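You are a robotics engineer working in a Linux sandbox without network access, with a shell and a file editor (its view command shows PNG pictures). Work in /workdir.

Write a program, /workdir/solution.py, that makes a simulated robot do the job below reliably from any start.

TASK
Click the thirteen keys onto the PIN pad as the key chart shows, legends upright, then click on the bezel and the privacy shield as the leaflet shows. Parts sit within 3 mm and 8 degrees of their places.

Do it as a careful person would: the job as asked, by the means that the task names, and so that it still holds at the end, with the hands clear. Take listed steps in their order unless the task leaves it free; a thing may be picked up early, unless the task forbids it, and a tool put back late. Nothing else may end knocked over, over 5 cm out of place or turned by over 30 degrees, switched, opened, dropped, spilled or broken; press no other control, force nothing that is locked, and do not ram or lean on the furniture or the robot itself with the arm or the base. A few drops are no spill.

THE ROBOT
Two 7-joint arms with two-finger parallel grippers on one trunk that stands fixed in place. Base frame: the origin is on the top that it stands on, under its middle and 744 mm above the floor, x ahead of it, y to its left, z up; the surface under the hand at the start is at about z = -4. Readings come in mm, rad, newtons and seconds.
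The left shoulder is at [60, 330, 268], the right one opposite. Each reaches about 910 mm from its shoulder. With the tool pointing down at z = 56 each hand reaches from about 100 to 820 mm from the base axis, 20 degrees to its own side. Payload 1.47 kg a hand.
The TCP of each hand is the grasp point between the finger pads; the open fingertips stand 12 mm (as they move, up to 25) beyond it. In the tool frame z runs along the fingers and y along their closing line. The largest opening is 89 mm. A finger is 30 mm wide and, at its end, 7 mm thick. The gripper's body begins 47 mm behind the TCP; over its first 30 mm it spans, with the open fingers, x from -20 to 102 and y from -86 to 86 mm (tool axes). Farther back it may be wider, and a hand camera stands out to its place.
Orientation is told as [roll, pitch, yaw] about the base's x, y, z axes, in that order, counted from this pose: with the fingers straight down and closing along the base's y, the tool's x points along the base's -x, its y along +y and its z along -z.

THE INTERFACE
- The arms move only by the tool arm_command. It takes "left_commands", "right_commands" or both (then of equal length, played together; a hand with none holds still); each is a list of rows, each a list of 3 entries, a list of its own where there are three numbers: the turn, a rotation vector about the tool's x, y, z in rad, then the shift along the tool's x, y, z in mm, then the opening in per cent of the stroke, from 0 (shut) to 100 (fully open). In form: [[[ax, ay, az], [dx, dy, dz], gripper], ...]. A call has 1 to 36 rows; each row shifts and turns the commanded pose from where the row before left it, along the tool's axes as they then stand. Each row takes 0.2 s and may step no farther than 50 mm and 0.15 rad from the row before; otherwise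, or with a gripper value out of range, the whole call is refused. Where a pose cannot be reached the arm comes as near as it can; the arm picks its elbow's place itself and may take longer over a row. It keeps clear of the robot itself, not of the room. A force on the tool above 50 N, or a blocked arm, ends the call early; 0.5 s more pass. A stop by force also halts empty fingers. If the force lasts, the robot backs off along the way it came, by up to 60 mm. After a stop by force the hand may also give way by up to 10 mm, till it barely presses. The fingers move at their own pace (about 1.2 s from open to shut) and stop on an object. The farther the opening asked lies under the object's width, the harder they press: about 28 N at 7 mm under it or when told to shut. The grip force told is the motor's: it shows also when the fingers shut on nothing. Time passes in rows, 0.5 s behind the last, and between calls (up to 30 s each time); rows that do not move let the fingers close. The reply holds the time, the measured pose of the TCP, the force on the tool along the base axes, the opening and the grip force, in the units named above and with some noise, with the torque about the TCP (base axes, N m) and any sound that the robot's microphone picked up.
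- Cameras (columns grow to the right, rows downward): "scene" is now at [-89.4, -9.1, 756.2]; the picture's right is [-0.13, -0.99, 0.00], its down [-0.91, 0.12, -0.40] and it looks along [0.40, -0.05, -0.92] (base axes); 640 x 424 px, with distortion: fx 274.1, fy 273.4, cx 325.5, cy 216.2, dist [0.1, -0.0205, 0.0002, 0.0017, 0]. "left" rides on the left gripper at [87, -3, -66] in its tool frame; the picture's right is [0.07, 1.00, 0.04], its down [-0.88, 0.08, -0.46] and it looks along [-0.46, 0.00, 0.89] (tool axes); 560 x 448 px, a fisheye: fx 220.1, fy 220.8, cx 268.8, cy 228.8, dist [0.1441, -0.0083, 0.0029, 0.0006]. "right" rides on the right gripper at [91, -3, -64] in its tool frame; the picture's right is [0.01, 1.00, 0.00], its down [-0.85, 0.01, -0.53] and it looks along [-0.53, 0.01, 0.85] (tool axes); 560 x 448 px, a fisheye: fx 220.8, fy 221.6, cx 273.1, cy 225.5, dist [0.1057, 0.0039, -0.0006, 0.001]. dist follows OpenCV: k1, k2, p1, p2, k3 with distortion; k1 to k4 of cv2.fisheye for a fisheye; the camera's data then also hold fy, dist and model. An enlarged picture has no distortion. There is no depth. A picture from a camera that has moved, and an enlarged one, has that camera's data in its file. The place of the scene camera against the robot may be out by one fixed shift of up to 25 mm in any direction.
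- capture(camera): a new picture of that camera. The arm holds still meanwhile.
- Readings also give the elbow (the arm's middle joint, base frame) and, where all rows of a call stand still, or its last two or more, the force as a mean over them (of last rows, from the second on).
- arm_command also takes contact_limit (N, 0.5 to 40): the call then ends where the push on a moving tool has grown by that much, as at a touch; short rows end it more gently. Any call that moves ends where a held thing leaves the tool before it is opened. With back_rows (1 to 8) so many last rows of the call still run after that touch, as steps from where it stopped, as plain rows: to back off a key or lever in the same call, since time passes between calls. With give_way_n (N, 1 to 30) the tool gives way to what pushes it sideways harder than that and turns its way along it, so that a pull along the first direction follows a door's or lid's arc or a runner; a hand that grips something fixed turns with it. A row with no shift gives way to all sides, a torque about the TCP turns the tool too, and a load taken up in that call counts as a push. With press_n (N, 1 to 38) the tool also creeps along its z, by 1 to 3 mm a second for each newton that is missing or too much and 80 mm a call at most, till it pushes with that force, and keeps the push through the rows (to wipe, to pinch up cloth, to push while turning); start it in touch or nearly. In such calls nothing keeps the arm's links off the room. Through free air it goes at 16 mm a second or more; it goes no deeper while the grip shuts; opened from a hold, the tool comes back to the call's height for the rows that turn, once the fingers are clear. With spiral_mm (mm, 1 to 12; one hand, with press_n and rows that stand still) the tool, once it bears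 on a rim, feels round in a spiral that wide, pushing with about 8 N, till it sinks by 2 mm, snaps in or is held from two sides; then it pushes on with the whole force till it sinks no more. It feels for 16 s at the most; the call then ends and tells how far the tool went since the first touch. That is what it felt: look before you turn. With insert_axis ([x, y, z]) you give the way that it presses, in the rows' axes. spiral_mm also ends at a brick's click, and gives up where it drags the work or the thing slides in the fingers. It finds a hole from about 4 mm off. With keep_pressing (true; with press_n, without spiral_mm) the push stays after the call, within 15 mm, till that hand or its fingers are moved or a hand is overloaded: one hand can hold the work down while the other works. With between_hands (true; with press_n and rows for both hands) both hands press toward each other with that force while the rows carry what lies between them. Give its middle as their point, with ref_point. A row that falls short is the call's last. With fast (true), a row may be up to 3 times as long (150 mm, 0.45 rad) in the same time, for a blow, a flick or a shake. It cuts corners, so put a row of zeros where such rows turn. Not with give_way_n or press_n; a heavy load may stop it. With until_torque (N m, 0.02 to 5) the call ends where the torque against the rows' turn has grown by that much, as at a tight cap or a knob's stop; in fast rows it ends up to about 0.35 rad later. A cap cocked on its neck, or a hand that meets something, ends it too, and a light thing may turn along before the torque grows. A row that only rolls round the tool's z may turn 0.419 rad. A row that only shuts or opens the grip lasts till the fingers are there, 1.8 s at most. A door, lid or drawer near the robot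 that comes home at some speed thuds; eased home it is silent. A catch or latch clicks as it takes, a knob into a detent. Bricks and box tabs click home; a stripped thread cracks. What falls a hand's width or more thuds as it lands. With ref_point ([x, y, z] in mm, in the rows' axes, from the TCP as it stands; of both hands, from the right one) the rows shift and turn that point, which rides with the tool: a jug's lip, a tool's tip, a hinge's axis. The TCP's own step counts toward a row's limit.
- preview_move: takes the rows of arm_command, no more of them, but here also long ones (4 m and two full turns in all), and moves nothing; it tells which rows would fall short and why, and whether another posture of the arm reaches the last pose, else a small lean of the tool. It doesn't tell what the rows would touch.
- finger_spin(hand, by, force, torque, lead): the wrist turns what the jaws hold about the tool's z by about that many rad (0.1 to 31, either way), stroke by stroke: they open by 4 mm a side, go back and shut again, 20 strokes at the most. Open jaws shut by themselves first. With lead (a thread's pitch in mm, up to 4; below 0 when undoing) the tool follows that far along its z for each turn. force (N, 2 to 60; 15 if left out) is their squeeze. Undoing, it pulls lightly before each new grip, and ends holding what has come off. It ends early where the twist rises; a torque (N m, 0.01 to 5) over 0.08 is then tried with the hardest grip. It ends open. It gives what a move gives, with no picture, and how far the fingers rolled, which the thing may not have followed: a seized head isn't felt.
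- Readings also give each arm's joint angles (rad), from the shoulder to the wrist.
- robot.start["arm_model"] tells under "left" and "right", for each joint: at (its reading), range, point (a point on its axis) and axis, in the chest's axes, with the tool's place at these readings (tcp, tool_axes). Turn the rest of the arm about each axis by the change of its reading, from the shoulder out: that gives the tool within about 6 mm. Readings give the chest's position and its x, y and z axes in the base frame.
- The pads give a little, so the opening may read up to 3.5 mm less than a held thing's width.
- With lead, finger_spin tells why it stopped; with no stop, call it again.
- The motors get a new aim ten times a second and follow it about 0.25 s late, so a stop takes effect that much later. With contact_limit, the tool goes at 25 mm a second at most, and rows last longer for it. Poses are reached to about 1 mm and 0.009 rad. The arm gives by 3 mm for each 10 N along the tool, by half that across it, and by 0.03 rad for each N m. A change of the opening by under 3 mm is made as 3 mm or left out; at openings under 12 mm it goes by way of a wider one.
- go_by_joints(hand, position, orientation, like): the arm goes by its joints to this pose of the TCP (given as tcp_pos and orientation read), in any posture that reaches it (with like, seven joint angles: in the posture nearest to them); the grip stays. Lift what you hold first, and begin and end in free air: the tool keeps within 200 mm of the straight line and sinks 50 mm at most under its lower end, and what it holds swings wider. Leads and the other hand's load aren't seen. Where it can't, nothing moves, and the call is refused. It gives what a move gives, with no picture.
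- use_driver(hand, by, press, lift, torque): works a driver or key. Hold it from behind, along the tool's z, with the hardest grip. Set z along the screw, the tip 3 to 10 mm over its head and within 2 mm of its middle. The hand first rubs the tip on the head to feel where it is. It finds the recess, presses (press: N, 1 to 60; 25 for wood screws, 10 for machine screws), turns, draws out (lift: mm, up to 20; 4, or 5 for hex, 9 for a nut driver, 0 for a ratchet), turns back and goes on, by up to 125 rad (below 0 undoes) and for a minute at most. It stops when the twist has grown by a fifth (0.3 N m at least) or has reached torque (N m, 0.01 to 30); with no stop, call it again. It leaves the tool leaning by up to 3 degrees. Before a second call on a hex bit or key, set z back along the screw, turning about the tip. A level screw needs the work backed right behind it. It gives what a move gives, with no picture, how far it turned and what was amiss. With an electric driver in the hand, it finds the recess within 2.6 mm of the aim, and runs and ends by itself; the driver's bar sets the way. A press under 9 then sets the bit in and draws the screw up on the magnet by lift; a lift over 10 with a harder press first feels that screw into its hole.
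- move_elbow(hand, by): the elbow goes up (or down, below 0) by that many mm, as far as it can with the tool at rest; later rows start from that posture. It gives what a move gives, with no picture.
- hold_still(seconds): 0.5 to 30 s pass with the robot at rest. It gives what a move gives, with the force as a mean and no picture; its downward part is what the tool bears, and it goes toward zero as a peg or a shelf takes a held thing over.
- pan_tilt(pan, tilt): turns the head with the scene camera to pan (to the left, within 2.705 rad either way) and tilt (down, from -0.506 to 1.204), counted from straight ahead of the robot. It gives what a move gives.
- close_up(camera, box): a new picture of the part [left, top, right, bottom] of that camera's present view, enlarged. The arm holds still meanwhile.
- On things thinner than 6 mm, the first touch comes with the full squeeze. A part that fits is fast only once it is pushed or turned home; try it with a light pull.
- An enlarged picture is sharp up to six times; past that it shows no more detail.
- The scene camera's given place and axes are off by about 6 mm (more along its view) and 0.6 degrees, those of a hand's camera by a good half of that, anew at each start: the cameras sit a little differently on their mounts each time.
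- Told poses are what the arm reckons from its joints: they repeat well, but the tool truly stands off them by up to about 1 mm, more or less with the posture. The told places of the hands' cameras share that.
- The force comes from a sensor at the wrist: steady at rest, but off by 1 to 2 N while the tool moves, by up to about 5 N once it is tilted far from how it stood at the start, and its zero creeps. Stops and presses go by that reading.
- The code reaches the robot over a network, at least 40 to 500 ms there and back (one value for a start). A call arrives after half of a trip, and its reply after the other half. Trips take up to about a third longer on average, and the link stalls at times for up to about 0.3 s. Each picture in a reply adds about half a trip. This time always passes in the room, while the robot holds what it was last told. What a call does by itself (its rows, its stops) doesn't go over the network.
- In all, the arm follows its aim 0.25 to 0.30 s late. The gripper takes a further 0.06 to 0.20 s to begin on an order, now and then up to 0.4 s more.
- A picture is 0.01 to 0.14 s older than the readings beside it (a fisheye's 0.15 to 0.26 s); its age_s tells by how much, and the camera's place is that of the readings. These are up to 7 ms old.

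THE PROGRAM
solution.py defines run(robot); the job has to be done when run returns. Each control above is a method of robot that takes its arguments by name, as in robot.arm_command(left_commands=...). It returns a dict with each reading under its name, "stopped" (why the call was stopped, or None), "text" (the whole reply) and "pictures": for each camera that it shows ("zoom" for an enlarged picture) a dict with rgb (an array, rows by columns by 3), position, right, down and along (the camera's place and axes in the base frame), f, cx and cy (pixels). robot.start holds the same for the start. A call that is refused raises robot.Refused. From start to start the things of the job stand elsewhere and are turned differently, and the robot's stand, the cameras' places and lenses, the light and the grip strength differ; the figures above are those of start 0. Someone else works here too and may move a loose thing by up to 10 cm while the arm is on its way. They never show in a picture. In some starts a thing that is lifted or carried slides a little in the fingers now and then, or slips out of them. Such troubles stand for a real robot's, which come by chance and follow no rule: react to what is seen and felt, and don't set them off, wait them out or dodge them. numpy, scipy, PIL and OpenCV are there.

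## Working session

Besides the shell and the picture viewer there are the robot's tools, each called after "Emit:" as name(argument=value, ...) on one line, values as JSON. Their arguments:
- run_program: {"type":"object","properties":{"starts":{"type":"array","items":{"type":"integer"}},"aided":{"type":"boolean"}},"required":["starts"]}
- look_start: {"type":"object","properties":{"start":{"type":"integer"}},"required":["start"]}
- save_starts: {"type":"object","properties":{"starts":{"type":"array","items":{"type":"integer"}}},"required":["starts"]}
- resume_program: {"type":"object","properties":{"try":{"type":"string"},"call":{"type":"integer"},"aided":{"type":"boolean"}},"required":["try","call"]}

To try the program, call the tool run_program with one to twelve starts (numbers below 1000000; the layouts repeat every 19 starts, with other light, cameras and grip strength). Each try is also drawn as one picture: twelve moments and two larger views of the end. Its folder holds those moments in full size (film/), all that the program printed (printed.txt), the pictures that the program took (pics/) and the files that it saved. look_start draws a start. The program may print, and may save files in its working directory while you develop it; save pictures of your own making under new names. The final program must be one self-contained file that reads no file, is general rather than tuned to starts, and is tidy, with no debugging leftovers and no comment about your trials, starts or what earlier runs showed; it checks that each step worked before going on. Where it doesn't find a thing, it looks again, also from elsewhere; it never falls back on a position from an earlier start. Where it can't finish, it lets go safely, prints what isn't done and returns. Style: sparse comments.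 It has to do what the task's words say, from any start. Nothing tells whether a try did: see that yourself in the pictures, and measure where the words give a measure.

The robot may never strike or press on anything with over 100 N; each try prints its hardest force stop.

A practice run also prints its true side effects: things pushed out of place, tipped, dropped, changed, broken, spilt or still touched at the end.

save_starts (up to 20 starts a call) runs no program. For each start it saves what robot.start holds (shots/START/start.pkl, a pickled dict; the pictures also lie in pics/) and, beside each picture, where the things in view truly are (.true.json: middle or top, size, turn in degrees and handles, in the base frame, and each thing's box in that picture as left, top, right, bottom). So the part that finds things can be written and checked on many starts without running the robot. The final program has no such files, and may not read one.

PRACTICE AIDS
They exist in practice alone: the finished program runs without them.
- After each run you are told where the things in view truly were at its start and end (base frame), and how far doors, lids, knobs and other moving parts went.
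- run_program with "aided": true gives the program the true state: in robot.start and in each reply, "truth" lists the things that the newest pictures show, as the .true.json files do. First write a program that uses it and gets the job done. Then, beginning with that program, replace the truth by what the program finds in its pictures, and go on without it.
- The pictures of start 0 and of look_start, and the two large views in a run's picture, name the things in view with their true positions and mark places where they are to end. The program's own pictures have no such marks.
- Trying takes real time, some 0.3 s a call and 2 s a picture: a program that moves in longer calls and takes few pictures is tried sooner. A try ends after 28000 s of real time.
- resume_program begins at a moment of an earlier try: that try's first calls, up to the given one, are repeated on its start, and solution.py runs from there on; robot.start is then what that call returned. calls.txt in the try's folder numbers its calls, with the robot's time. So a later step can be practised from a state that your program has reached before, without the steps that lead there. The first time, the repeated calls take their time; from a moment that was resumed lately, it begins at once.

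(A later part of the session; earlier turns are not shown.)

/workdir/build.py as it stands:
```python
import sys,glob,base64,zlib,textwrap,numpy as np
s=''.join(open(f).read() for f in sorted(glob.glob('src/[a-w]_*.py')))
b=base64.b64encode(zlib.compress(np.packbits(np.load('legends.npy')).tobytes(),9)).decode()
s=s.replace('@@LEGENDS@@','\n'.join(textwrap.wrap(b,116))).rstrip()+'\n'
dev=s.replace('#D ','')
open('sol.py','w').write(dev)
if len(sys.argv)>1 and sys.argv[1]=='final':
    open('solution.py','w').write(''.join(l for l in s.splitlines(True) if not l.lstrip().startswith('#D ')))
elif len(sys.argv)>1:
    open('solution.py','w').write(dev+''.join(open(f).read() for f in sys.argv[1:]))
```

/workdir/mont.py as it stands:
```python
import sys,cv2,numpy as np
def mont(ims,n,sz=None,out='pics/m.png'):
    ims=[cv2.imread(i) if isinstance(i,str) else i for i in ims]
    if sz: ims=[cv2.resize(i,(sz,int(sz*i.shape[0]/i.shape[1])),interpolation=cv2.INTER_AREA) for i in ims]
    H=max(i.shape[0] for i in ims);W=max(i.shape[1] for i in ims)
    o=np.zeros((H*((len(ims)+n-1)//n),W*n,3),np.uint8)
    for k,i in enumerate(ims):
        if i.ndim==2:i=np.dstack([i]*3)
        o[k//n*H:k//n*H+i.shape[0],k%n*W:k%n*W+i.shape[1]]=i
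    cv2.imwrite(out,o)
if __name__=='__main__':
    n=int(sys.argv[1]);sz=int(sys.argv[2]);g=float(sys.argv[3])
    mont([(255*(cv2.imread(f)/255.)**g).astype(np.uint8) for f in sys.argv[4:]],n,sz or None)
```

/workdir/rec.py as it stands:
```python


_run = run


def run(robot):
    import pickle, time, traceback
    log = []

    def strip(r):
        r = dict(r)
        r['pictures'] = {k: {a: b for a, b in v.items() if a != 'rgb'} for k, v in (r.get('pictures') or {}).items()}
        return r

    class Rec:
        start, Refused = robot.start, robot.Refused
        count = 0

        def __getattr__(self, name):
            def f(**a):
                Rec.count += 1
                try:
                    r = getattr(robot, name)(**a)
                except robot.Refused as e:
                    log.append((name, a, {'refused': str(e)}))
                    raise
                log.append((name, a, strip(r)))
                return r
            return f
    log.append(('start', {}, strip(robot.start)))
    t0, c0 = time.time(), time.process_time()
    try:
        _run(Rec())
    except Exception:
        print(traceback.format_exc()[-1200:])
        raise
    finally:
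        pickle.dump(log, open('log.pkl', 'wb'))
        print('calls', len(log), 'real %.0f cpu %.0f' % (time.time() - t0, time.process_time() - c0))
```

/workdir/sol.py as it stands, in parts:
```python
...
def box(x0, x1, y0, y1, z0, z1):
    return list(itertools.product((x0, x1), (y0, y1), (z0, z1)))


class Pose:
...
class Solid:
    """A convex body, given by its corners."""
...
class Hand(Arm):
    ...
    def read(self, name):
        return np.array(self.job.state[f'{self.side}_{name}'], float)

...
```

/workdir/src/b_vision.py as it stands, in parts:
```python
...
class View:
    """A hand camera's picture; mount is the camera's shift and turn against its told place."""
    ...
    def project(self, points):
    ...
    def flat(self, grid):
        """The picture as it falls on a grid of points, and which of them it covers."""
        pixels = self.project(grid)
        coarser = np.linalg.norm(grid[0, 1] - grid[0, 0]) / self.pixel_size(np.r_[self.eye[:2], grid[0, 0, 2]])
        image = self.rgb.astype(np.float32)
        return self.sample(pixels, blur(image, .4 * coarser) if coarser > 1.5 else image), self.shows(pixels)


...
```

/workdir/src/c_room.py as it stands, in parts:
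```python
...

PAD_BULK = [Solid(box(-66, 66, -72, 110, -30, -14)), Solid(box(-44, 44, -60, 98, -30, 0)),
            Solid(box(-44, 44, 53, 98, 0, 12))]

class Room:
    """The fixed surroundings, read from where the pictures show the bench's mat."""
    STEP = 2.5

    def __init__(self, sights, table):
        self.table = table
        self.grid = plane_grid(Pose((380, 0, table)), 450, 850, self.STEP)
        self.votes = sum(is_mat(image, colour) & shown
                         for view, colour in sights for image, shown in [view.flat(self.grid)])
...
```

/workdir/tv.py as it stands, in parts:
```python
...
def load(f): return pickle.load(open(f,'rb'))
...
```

View /workdir/pics/m.png

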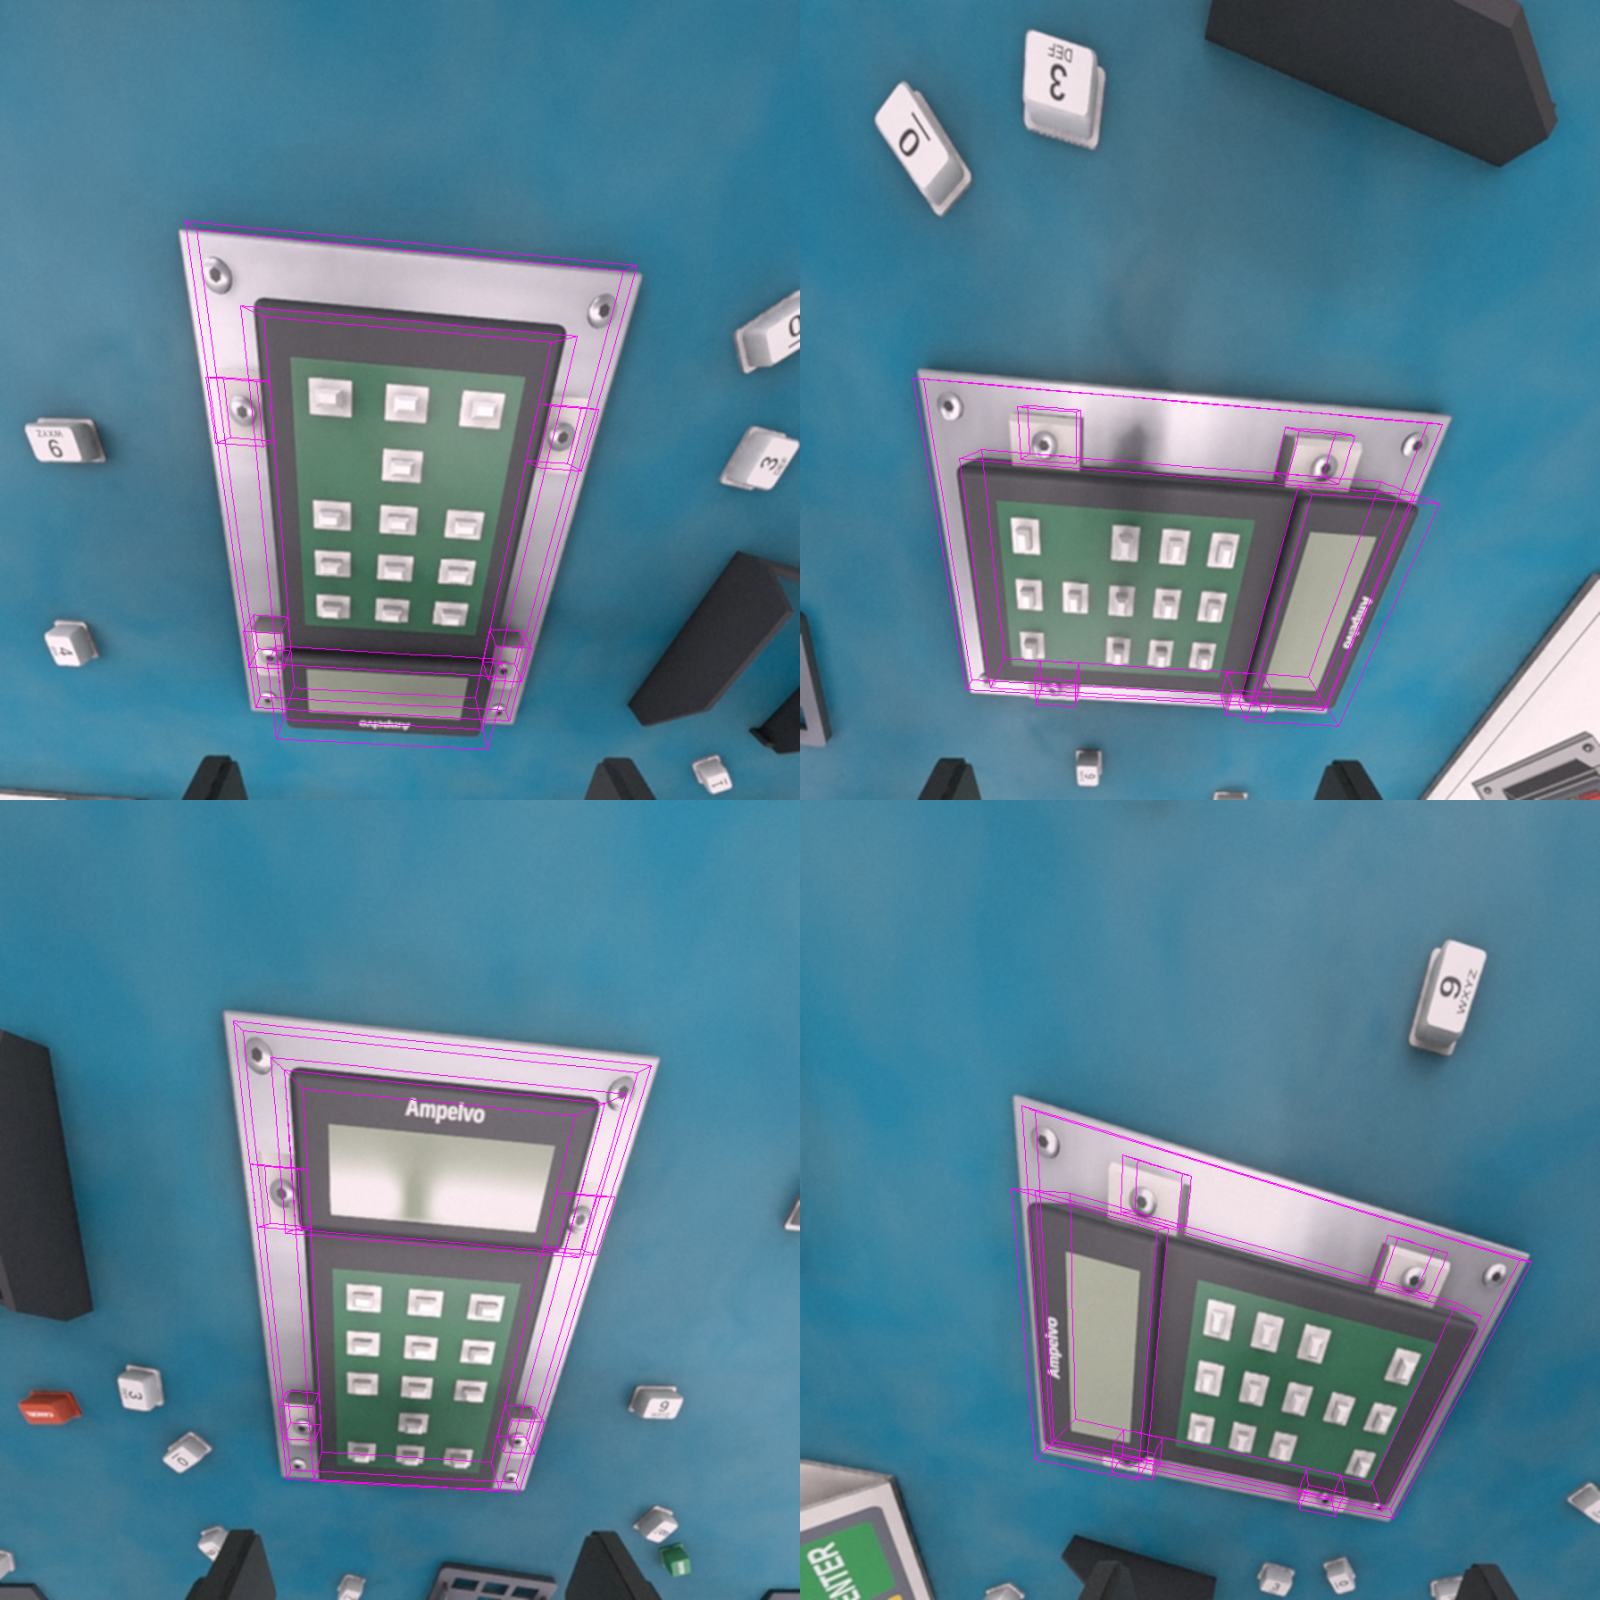

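```bash
cd /workdir && cat > t6.py <<'E'
from tv import *
cal=np.load('cal0r.npy')[:6];d='runs/003_start0/';pad=Pose.flat((315.4,-3.1,25.9),np.radians(-94.45))
V=[View(load(d+f'padw{i}.pkl'),cal) for i in(0,2,4,6)]
def T(n,o):
    s=least_squares(lambda X:np.concatenate([v.project(pad(X))-np.array(uv)%800*.7 for v,uv in zip(V,o) if uv]),[0,0,0.]);print(n,s.x.round(1),abs(s.fun).max().round(1))
T('plate',[(181,231),(920,371),(523,1489),(1529,1255)])
T('plate',[(641,275),(971,690),(284,1475),(1393,1515)])
T('plate',[(251,710),(1451,418),(659,1059),(1014,1097)])
T('screw',[(216,274),(949,407),(511,1477),(1495,1275)])
T('clampscrew',[(242,411),(1043,445),(517,1441),(1414,1279)])
T('display',[(308,671),(1376,536),(555,1146),(1066,1252)])
E
python3 t6.py
```

```text
plate [  94.3 -170.8 -293.2] 124.4
plate [-26.5 -49.2  44.9] 84.1
plate [  75.7  184.4 -181. ] 127.9
screw [  66.5 -122.3 -205.2] 104.0
clampscrew [  47.9  -49.3 -124. ] 93.4
display [ 25.8 100.5 -48.6] 56.3
```

```bash
cd /workdir && sed -i 's/for v,uv in zip(V,o) if uv/for v,uv in zip(V,o) if v is not V[1]/' t6.py && python3 t6.py
```

```text
plate [ 66.7 -70.9 -22.2] 0.6
plate [-67.1 -71.6 -23.6] 2.9
plate [ 66.6 108.4 -21. ] 0.7
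screw [ 57.7 -61.9 -21. ] 0.1
clampscrew [ 49.7 -27.9  -6.1] 0.5
display [33.3 83.1 -7.2] 15.2
```

```bash
cd /workdir && python3 - <<'E'
s=open('src/c_room.py').read()
a=s.index('PAD_BULK =');b=s.index('class Room')
s=s[:a]+'''# The fixture's plate, the housing, the display and the clamps.
PAD_BULK = [Solid(box(*extent)) for extent in ((-67, 67, -71, 109, -30, -22), (-42, 42, -54, 92, -30, 0),
                                               (-42, 42, 53, 92, 0, 10), (-59, 59, -39, -17, -30, -6),
                                               (-59, 59, 53, 76, -30, -6))]


'''+s[b:]
open('src/c_room.py','w').write(s)
E
python3 build.py rec.py; python3 t5.py | grep -o "NONE[^]]*]"
```

```text
NONE[442. -13.]
```

Emit:
run_program(starts=[0], aided=true)

```text
start 0: the program ran to its end; ended at 1104 s after 618 calls; force stops 0; side effects: none; picture: runs/007_start0/film.png
truly, at the start (base frame, mm): number one key middle [470.0, 181.0, 2.0], turned -147.0 degrees; number two key middle [368.0, -236.0, 2.0], turned 117.0 degrees; number three key middle [300.0, 130.0, 2.0], turned 169.0 degrees; number four key middle [382.0, -155.0, 2.0], turned -3.0 degrees; number five key middle [167.0, 273.0, 2.0], turned -23.0 degrees; number six key middle [189.0, 121.0, 2.0], turned 24.0 degrees; number seven key middle [143.0, 38.0, 2.0], turned 155.0 degrees; number eight key middle [210.0, -154.0, 2.0], turned 157.0 degrees; number nine key middle [296.0, -123.0, 2.0], turned -91.0 degrees; number zero key middle [261.0, 119.0, 2.0], turned 125.0 degrees; cancel key middle [289.0, 179.0, 2.0], turned 89.0 degrees; clear key middle [313.0, -330.0, 2.0], turned -87.0 degrees; enter key middle [177.0, -179.0, 2.0], turned -154.0 degrees; key bezel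 middle [111.0, -56.0, 4.0], turned 78.0 degrees; privacy shield middle [389.0, 170.0, 14.0], turned 76.0 degrees; key chart middle [613.0, 193.0, 129.0], turned -93.0 degrees
truly, at the end (base frame, mm): number one key middle [351.0, 17.0, 33.0], turned -94.0 degrees; number two key middle [349.0, -5.0, 33.0], turned -94.0 degrees; number three key middle [348.0, -27.0, 33.0], turned -94.0 degrees; number four key middle [334.0, 18.0, 33.0], turned -93.0 degrees; number five key middle [332.0, -4.0, 33.0], turned -94.0 degrees; number six key middle [331.0, -26.0, 33.0], turned -94.0 degrees; number seven key middle [317.0, 19.0, 33.0], turned -94.0 degrees; number eight key middle [315.0, -3.0, 33.0], turned -94.0 degrees; number nine key middle [314.0, -25.0, 33.0], turned -93.0 degrees; number zero key middle [298.0, -2.0, 33.0], turned -93.0 degrees; cancel key middle [283.0, 21.0, 33.0], turned -97.0 degrees; clear key middle [281.0, -1.0, 33.0], turned -94.0 degrees; enter key middle [280.0, -23.0, 33.0], turned -94.0 degrees; key bezel middle [317.0, -3.0, 34.0], turned -93.0 degrees; privacy shield middle [322.0, -3.0, 51.0], turned -93.0 degrees; pin pad leaflet middle [590.0, -222.0, 129.0], turned -97.0 degrees
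.] None t 794.1
  search bezel 0.06 [ 351. -322.   -3.]
  search shield 0.11 [ 292. -291.   -3.]
  examine left [ 314. -330.   -3.] {'CLEAR': 0.97} 2
  picked [ 313.  -330.1   -3.2] gap 12.0 off [ 0.2 -0.1 -0.6]
SETBACK the key CLEAR sits askew in the fingers
key CLEAR plan left w 12 cost 0.0 park 0 [ 314. -330.   -3.] None t 839.0
  search bezel 0.06 [ 276. -327.   -3.]
  search shield 0.09 [ 377. -361.   -3.]
  examine left [ 314. -330.   -3.] {'CLEAR': 0.94} 2
  picked [ 313.9 -329.8   -3.2] gap 12.0 off [ 0.  -0.3  0.8]
SETBACK the key CLEAR sits askew in the fingers
key CLEAR plan left w 12 cost 0.0 park 0 [ 314. -330.   -3.] None t 880.9
  search bezel 0.06 [ 276. -355.   -3.]
  search shield 0.1 [ 294. -292.   -3.]
  examine left [ 314. -330.   -3.] {'CLEAR': 0.96} 2
  picked [ 313.6 -329.9   -3.1] gap 12.0 off [-0.3 -0.4 -0.1]
  hold change [-0.6 -0.   0. ] [-0.  0. -0.]
  insert (0, 0) [-0.1  0.4 -3.3] [0.1 0.7 0.1]
  proud 1.1
  heard snap
  press 15 -0.4 [-2.4  4.3 13.4]
key ENTER plan left w 17 cost 0.0 park 0 [ 177. -179.   -3.] None t 926.1
key ENTER plan left w 12 cost 3.0 park 0 [ 177. -179.   -3.] None t 926.1
  examine left [ 177. -179.   -3.] {'ENTER': 0.98} 1
  picked [ 177.3 -179.1   -3.1] gap 12.0 off [ 0.3  0.1 -0.1]
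  hold change [-0.3  0.3  0. ] [ 0.  0. -0.]
  insert (0, 0) [ 0.2  0.8 -3. ] [-0.2  0.4 -0.6]
  proud 0.8
  heard snap
  press 15 -0.4 [-2.1  4.3 12.8]
bezel plan right w 76 cost 3.0 park 0 [113. -56.  -4.] None t 974.3
  picked [113.2 -56.   -4.1] gap 76.0 off [0.5 0.5 0.1]
  hold change [-0.1  0.1  0.1] [-0.1  0.1  0. ]
  insert (0, 0) [ 0.3  0.  -0.9] [-0.7 -0.6 -0.9]
  proud 1.0
  heard snap
  press 15 -4.6 [-3.3 -3.   6.6]
  STOPPED stopped in row 2 (right hand): the held thing left the tool; the commanded pose is now the measured one
shield plan right w 82.6 cost 0.0 park 0 [389. 170.  -4.] None t 1031.9
SETBACK the shield has been moved
  search shield 0.58 [383. 248.  -3.]
  locate shield 0.85 [385. 247.  -4.]
  examine right [371. 229.  -3.] {'shield': 0.85} 4
shield plan right w 82.6 cost 0.0 park 0 [385. 247.  -4.] None t 1047.4
  picked [385.7 247.   -4.1] gap 82.4 off [-0.8 -0.1  0.8]
  hold change [ 0.4  0.3 -0.6] [ 0.1 -0.2  0. ]
  insert (0, 0) [ 0.4  0.  -1.4] [-1.9 -0.6 -1.2]
  proud 1.4
  press 15 0.6 [-3.5 -4.9 16.3]
  heard snap
  press 25 -7.2 [-3.2  5.3 16.9]
  STOPPED stopped in row 2 (right hand): the held thing left the tool; the commanded pose is now the measured one
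calls 619 real 839 cpu 53
```

```bash
cd /workdir; grep -v "^  search\|^board" runs/007_start0/printed.txt | head -150 | cut -c1-190
```

```text
  pad view 1.0 [315.7  -8.   31.1] -93.4
  pad view 1.0 [312.   -5.4  31. ] -93.4
  pad view 1.0 [311.7  -5.6  30.9] -93.4
  pad view 1.0 [317.6  -6.4  31. ] -93.4
  pad view 0.97 [ 3.191e+02 -3.000e-01  3.110e+01] -93.5
right mount [-1.936e+00 -4.618e+00  2.167e+00  3.000e-03 -5.000e-03  0.000e+00] rms 0.62 touch 0.4 pad [315.4  -3.   26.5] [[-0.0, -0.1, -0.1], [-0.3, 0.1, -0.1], [0.2, 0.1, 0.0]]
  pad view 1.0 [314.9  -7.8  25.3] -93.5
  pad view 1.0 [312.6  -4.4  25.9] -93.5
  pad view 1.0 [313.3  -0.8  25.9] -93.5
  pad view 0.99 [313.3  -5.1  25.5] -93.6
  pad view 1.0 [317.9  -6.1  25.3] -93.7
  pad view 1.0 [318.9  -1.3  25.6] -93.7
left mount [-1.555  1.487 -0.12  -0.005 -0.007 -0.003] rms 0.76 touch -1.2 pad [316.   -3.3  26.7] [[-0.5, -0.2, 0.2], [0.0, 0.3, 0.0], [-0.0, -0.0, -0.0], [0.2, -0.0, 0.1]]
  locate shield 0.84 [389. 170.  -4.]
  examine left [312. 169.  -3.] {'CANCEL': 0.98, '0': 0.99, '3': 0.96, 'shield': 0.84} 8
  examine left [472. 182.  -3.] {'1': 0.99} 1
  examine left [162.  40.  -3.] {'7': 0.98, '6': 0.98, 'CANCEL': 0.81} 6
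  examine left [ 340. -284.   -3.] {'2': 0.97, 'CLEAR': 0.92} 1
  examine left [ 296. -141.   -3.] {'4': 0.98, '9': 0.97, '8': 0.98} 0
  examine left [170. 272.  -3.] {'5': 0.99} 3
  examine right [ 511. -441.   -3.] {} 3
  examine right [ 175. -180.   -3.] {'8': 0.98, 'ENTER': 0.96} 3
  locate bezel 0.8 [113. -56.  -4.]
  examine right [100. -58.  -3.] {'7': 0.83, 'bezel': 0.8} 1
key 1 plan right w 17 cost 0.0 park 0 [471. 182.  -3.] None t 186.3
  examine right [471. 182.  -3.] {'1': 0.99} 0
  picked [470.3 181.5  -3.3] gap 16.8 off [ 0.  -0.   0.1]
  hold change [0.6 0.3 0. ] [ 0. -0.  0.]
  insert (0, 0) [ 0.6  0.2 -1. ] [-0.3 -0.3  1.1]
  proud 0.7
  heard snap
  press 15 -0.7 [-4.2 -4.2 15.3]
key 2 plan right w 17 cost 0.0 park 0 [ 369. -236.   -3.] None t 238.1
  examine right [ 369. -236.   -3.] {'2': 0.99} 0
  picked [ 368.5 -236.    -3.3] gap 16.8 off [-0.1 -0.8  0.2]
  hold change [-0.3  0.  -0. ] [ 0. -0.  0.]
  insert (0, 0) [ 0.1  0.2 -3.4] [-0.5 -0.6  0.6]
  proud 0.8
  heard snap
  press 15 -0.7 [-4.8 -5.2 13.7]
key 3 plan right w 17 cost 3.0 park 0 [300. 129.  -3.] None t 288.8
  examine right [300. 129.  -3.] {'CANCEL': 0.98, '3': 0.98, '0': 0.98} 2
  picked [300.1 129.9  -3.4] gap 16.8 off [ 0.1 -0.5 -0.3]
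  hold change [0.  0.6 0. ] [0. 0. 0.]
  insert (0, 0) [ 0.2  0.2 -2.7] [ 0.  -0.4  0.1]
  proud 0.9
  heard snap
  press 15 -0.7 [-4.5 -3.2 13.4]
key 4 plan right w 17 cost 0.0 park 0 [ 383. -155.   -3.] None t 335.3
  examine right [ 383. -155.   -3.] {'4': 0.98} 0
  picked [ 382.4 -155.5   -3.3] gap 16.8 off [ 0.1 -0.1 -0.5]
  hold change [ 0.3  0.3 -0. ] [-0. -0.  0.]
  insert (0, 0) [ 0.2 -0.3 -3.5] [ 0.  -0.5  0.4]
  proud 0.9
  heard snap
  press 15 -0.8 [-4.2 -3.9 13.4]
key 5 plan right w 17 cost 0.0 park 1 [168. 274.  -3.] None t 382.9
  preview: right hand would fall short: row 10, 11 (row 10: the arm would meet the other arm; short by 4.0 mm and 0.017 rad; no clear posture reaches the last pose from here; it does with th
  preview: right hand would fall short: row 11, 12, 13 (row 11: the arm would meet the other arm; short by 4.0 mm and 0.017 rad; no clear posture reaches the last pose from here; it does wit
  preview: right hand would fall short: row 18, 19, 20 (row 18: the arm would meet the other arm; short by 4.0 mm and 0.0 rad; no clear posture reaches the last pose from here; it does with 
key 5 plan right w 17 cost 3.0 park 1 [168. 274.  -3.] None t 386.9
  preview: right hand would fall short: row 11 (row 11: the arm would meet the other arm; short by 76.0 mm and 0.0 rad; no clear posture reaches the last pose from here; it does with the too
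  preview: right hand would fall short: row 13 (row 13: the arm would meet the other arm; short by 83.0 mm and 0.0 rad; no clear posture reaches the last pose from here; it does with the too
  preview: right hand would fall short: row 20 (row 20: the arm would meet the other arm; short by 80.0 mm and 0.0 rad; no clear posture reaches the last pose from here; it does with the too
key 5 plan right w 17 cost 3.0 park 1 [168. 274.  -3.] None t 386.9
  preview: right hand would fall short: row 10, 11 (row 10: the arm would meet the other arm; short by 6.0 mm and 0.017 rad; no clear posture reaches the last pose from here; it does with th
  preview: right hand would fall short: row 11, 12, 13 (row 11: the arm would meet the other arm; short by 6.0 mm and 0.017 rad; no clear posture reaches the last pose from here; it does wit
  preview: right hand would fall short: row 18, 19, 20 (row 18: the arm would meet the other arm; short by 6.0 mm and 0.0 rad; no clear posture reaches the last pose from here; it does with 
key 5 plan left w 12 cost 10.0 park 0 [168. 274.  -3.] [205.  50.  -3.] t 386.9
  examine left [168. 274.  -3.] {'5': 0.97} 0
  picked [168.8 272.7  -3.2] gap 12.0 off [0.  0.1 0.2]
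key 5 plan left w 17 cost 0.0 park 0 [205.  50.  -3.] None t 431.7
  examine left [205.  50.  -3.] {'5': 0.98, '6': 0.95} 1
  picked [204.3  49.2  -3.3] gap 16.8 off [-0.   0.1  0.3]
  hold change [-0.9  0.3 -0. ] [ 0.  0. -0.]
  insert (0, 0) [-0.7  0.1 -3.3] [ 0.8  0.7 -0.2]
  proud 0.5
  heard snap
  press 15 -1.0 [-3.7  4.7 14.8]
key 6 plan left w 17 cost 0.0 park 0 [190. 120.  -3.] None t 480.4
  examine left [190. 120.  -3.] {'6': 0.99} 2
  picked [189.8 120.2  -3.4] gap 16.8 off [0.  0.1 0.5]
  hold change [-0.3  0.3  0. ] [ 0. -0. -0.]
  insert (0, 0) [-0.4  0.4 -2.2] [ 0.3  0.2 -0.1]
  proud 0.8
  heard snap
  press 15 -0.9 [-5.2  6.7 15.7]
key 7 plan left w 12 cost 0.0 park 0 [143.  38.  -3.] None t 531.6
  examine left [143.  38.  -3.] {'7': 0.94} 2
  picked [143.   37.6  -3.2] gap 12.0 off [-0.8 -0.1  0.1]
  hold change [-0.3 -0.   0. ] [0. 0. 0.]
  insert (0, 0) [-0.  -0.1 -3.3] [-0.4  0.3 -0.1]
  proud 0.9
  heard snap
  press 15 -0.9 [-4.6  5.5 14.1]
key 8 plan left w 12 cost 0.0 park 0 [ 210. -154.   -3.] None t 581.1
  examine left [ 210. -154.   -3.] {'8': 0.98, 'ENTER': 0.97} 1
  picked [ 210.6 -154.3   -3.2] gap 12.0 off [ 0.  -0.6  0.7]
  hold change [0.  0.9 0. ] [ 0. -0. -2.]
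  insert (0, 0) [-0.5  0.5 -2.1] [ 0.3  0.4 -0.3]
  proud 0.9
  heard snap
  press 15 -0.6 [-2.6  5.8 15. ]
key 9 plan left w 12 cost 0.0 park 0 [ 297. -123.   -3.] None t 632.9
  examine left [ 297. -123.   -3.] {'9': 0.98} 3
  picked [ 296.1 -123.2   -3.2] gap 12.0 off [ 0.4 -0.2  0.2]
  hold change [-0.9  0.3  0. ] [-0.  0. -0.]
  insert (0, 0) [-0.2  0.2 -3. ] [-0.1  0.4 -0.1]
  proud 0.7
  heard snap
  press 15 -0.7 [-3.5  3.7 13.7]
key 0 plan left w 17 cost 0.0 park 0 [262. 119.  -3.] None t 682.0
  examine left [262. 119.  -3.] {'0': 0.98, 'CANCEL': 0.79} 3
  picked [262.2 118.9  -3.3] gap 16.8 off [-0.   0.2  0.6]
  hold change [-0.6  0.6  0. ] [-0. -0. -0.]
  insert (0, 0) [-0.9  1.1 -3. ] [ 0.5  1.1 -0.6]
  proud 0.8
  heard snap
  press 15 -0.7 [-4.2  5.8 14.3]
key CANCEL plan left w 17 cost 0.0 park 0 [289. 179.  -3.] None t 739.6
  examine left [289. 179.  -3.] {'CANCEL': 0.98} 3
  picked [289.4 178.4  -3.4] gap 16.8 off [0.  0.1 0.1]
  hold change [-0.6  0.3  0. ] [0. 0. 0.]
  insert (0, 0) [-0.1  0.2 -3.6] [ 0.3  0.7 -0.2]
  proud 0.7
  heard snap
  press 15 -0.7 [-4.3  5.6 13.8]
key CLEAR plan left w 12 cost 0.0 park 0 [ 314. -330.   -3.] None t 794.1
  examine left [ 314. -330.   -3.] {'CLEAR': 0.97} 2
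  picked [ 313.  -330.1   -3.2] gap 12.0 off [ 0.2 -0.1 -0.6]
SETBACK the key CLEAR sits askew in the fingers
key CLEAR plan left w 12 cost 0.0 park 0 [ 314. -330.   -3.] None t 839.0
  examine left [ 314. -330.   -3.] {'CLEAR': 0.94} 2
  picked [ 313.9 -329.8   -3.2] gap 12.0 off [ 0.  -0.3  0.8]
SETBACK the key CLEAR sits askew in the fingers
key CLEAR plan left w 12 cost 0.0 park 0 [ 314. -330.   -3.] None t 880.9
  examine left [ 314. -330.   -3.] {'CLEAR': 0.96} 2
  picked [ 313.6 -329.9   -3.1] gap 12.0 off [-0.3 -0.4 -0.1]
  hold change [-0.6 -0.   0. ] [-0.  0. -0.]
  insert (0, 0) [-0.1  0.4 -3.3] [0.1 0.7 0.1]
  proud 1.1
  heard snap
  press 15 -0.4 [-2.4  4.3 13.4]
key ENTER plan left w 17 cost 0.0 park 0 [ 177. -179.   -3.] None t 926.1
key ENTER plan left w 12 cost 3.0 park 0 [ 177. -179.   -3.] None t 926.1
  examine left [ 177. -179.   -3.] {'ENTER': 0.98} 1
  picked [ 177.3 -179.1   -3.1] gap 12.0 off [ 0.3  0.1 -0.1]
  hold change [-0.3  0.3  0. ] [ 0.  0. -0.]
  insert (0, 0) [ 0.2  0.8 -3. ] [-0.2  0.4 -0.6]
  proud 0.8
```

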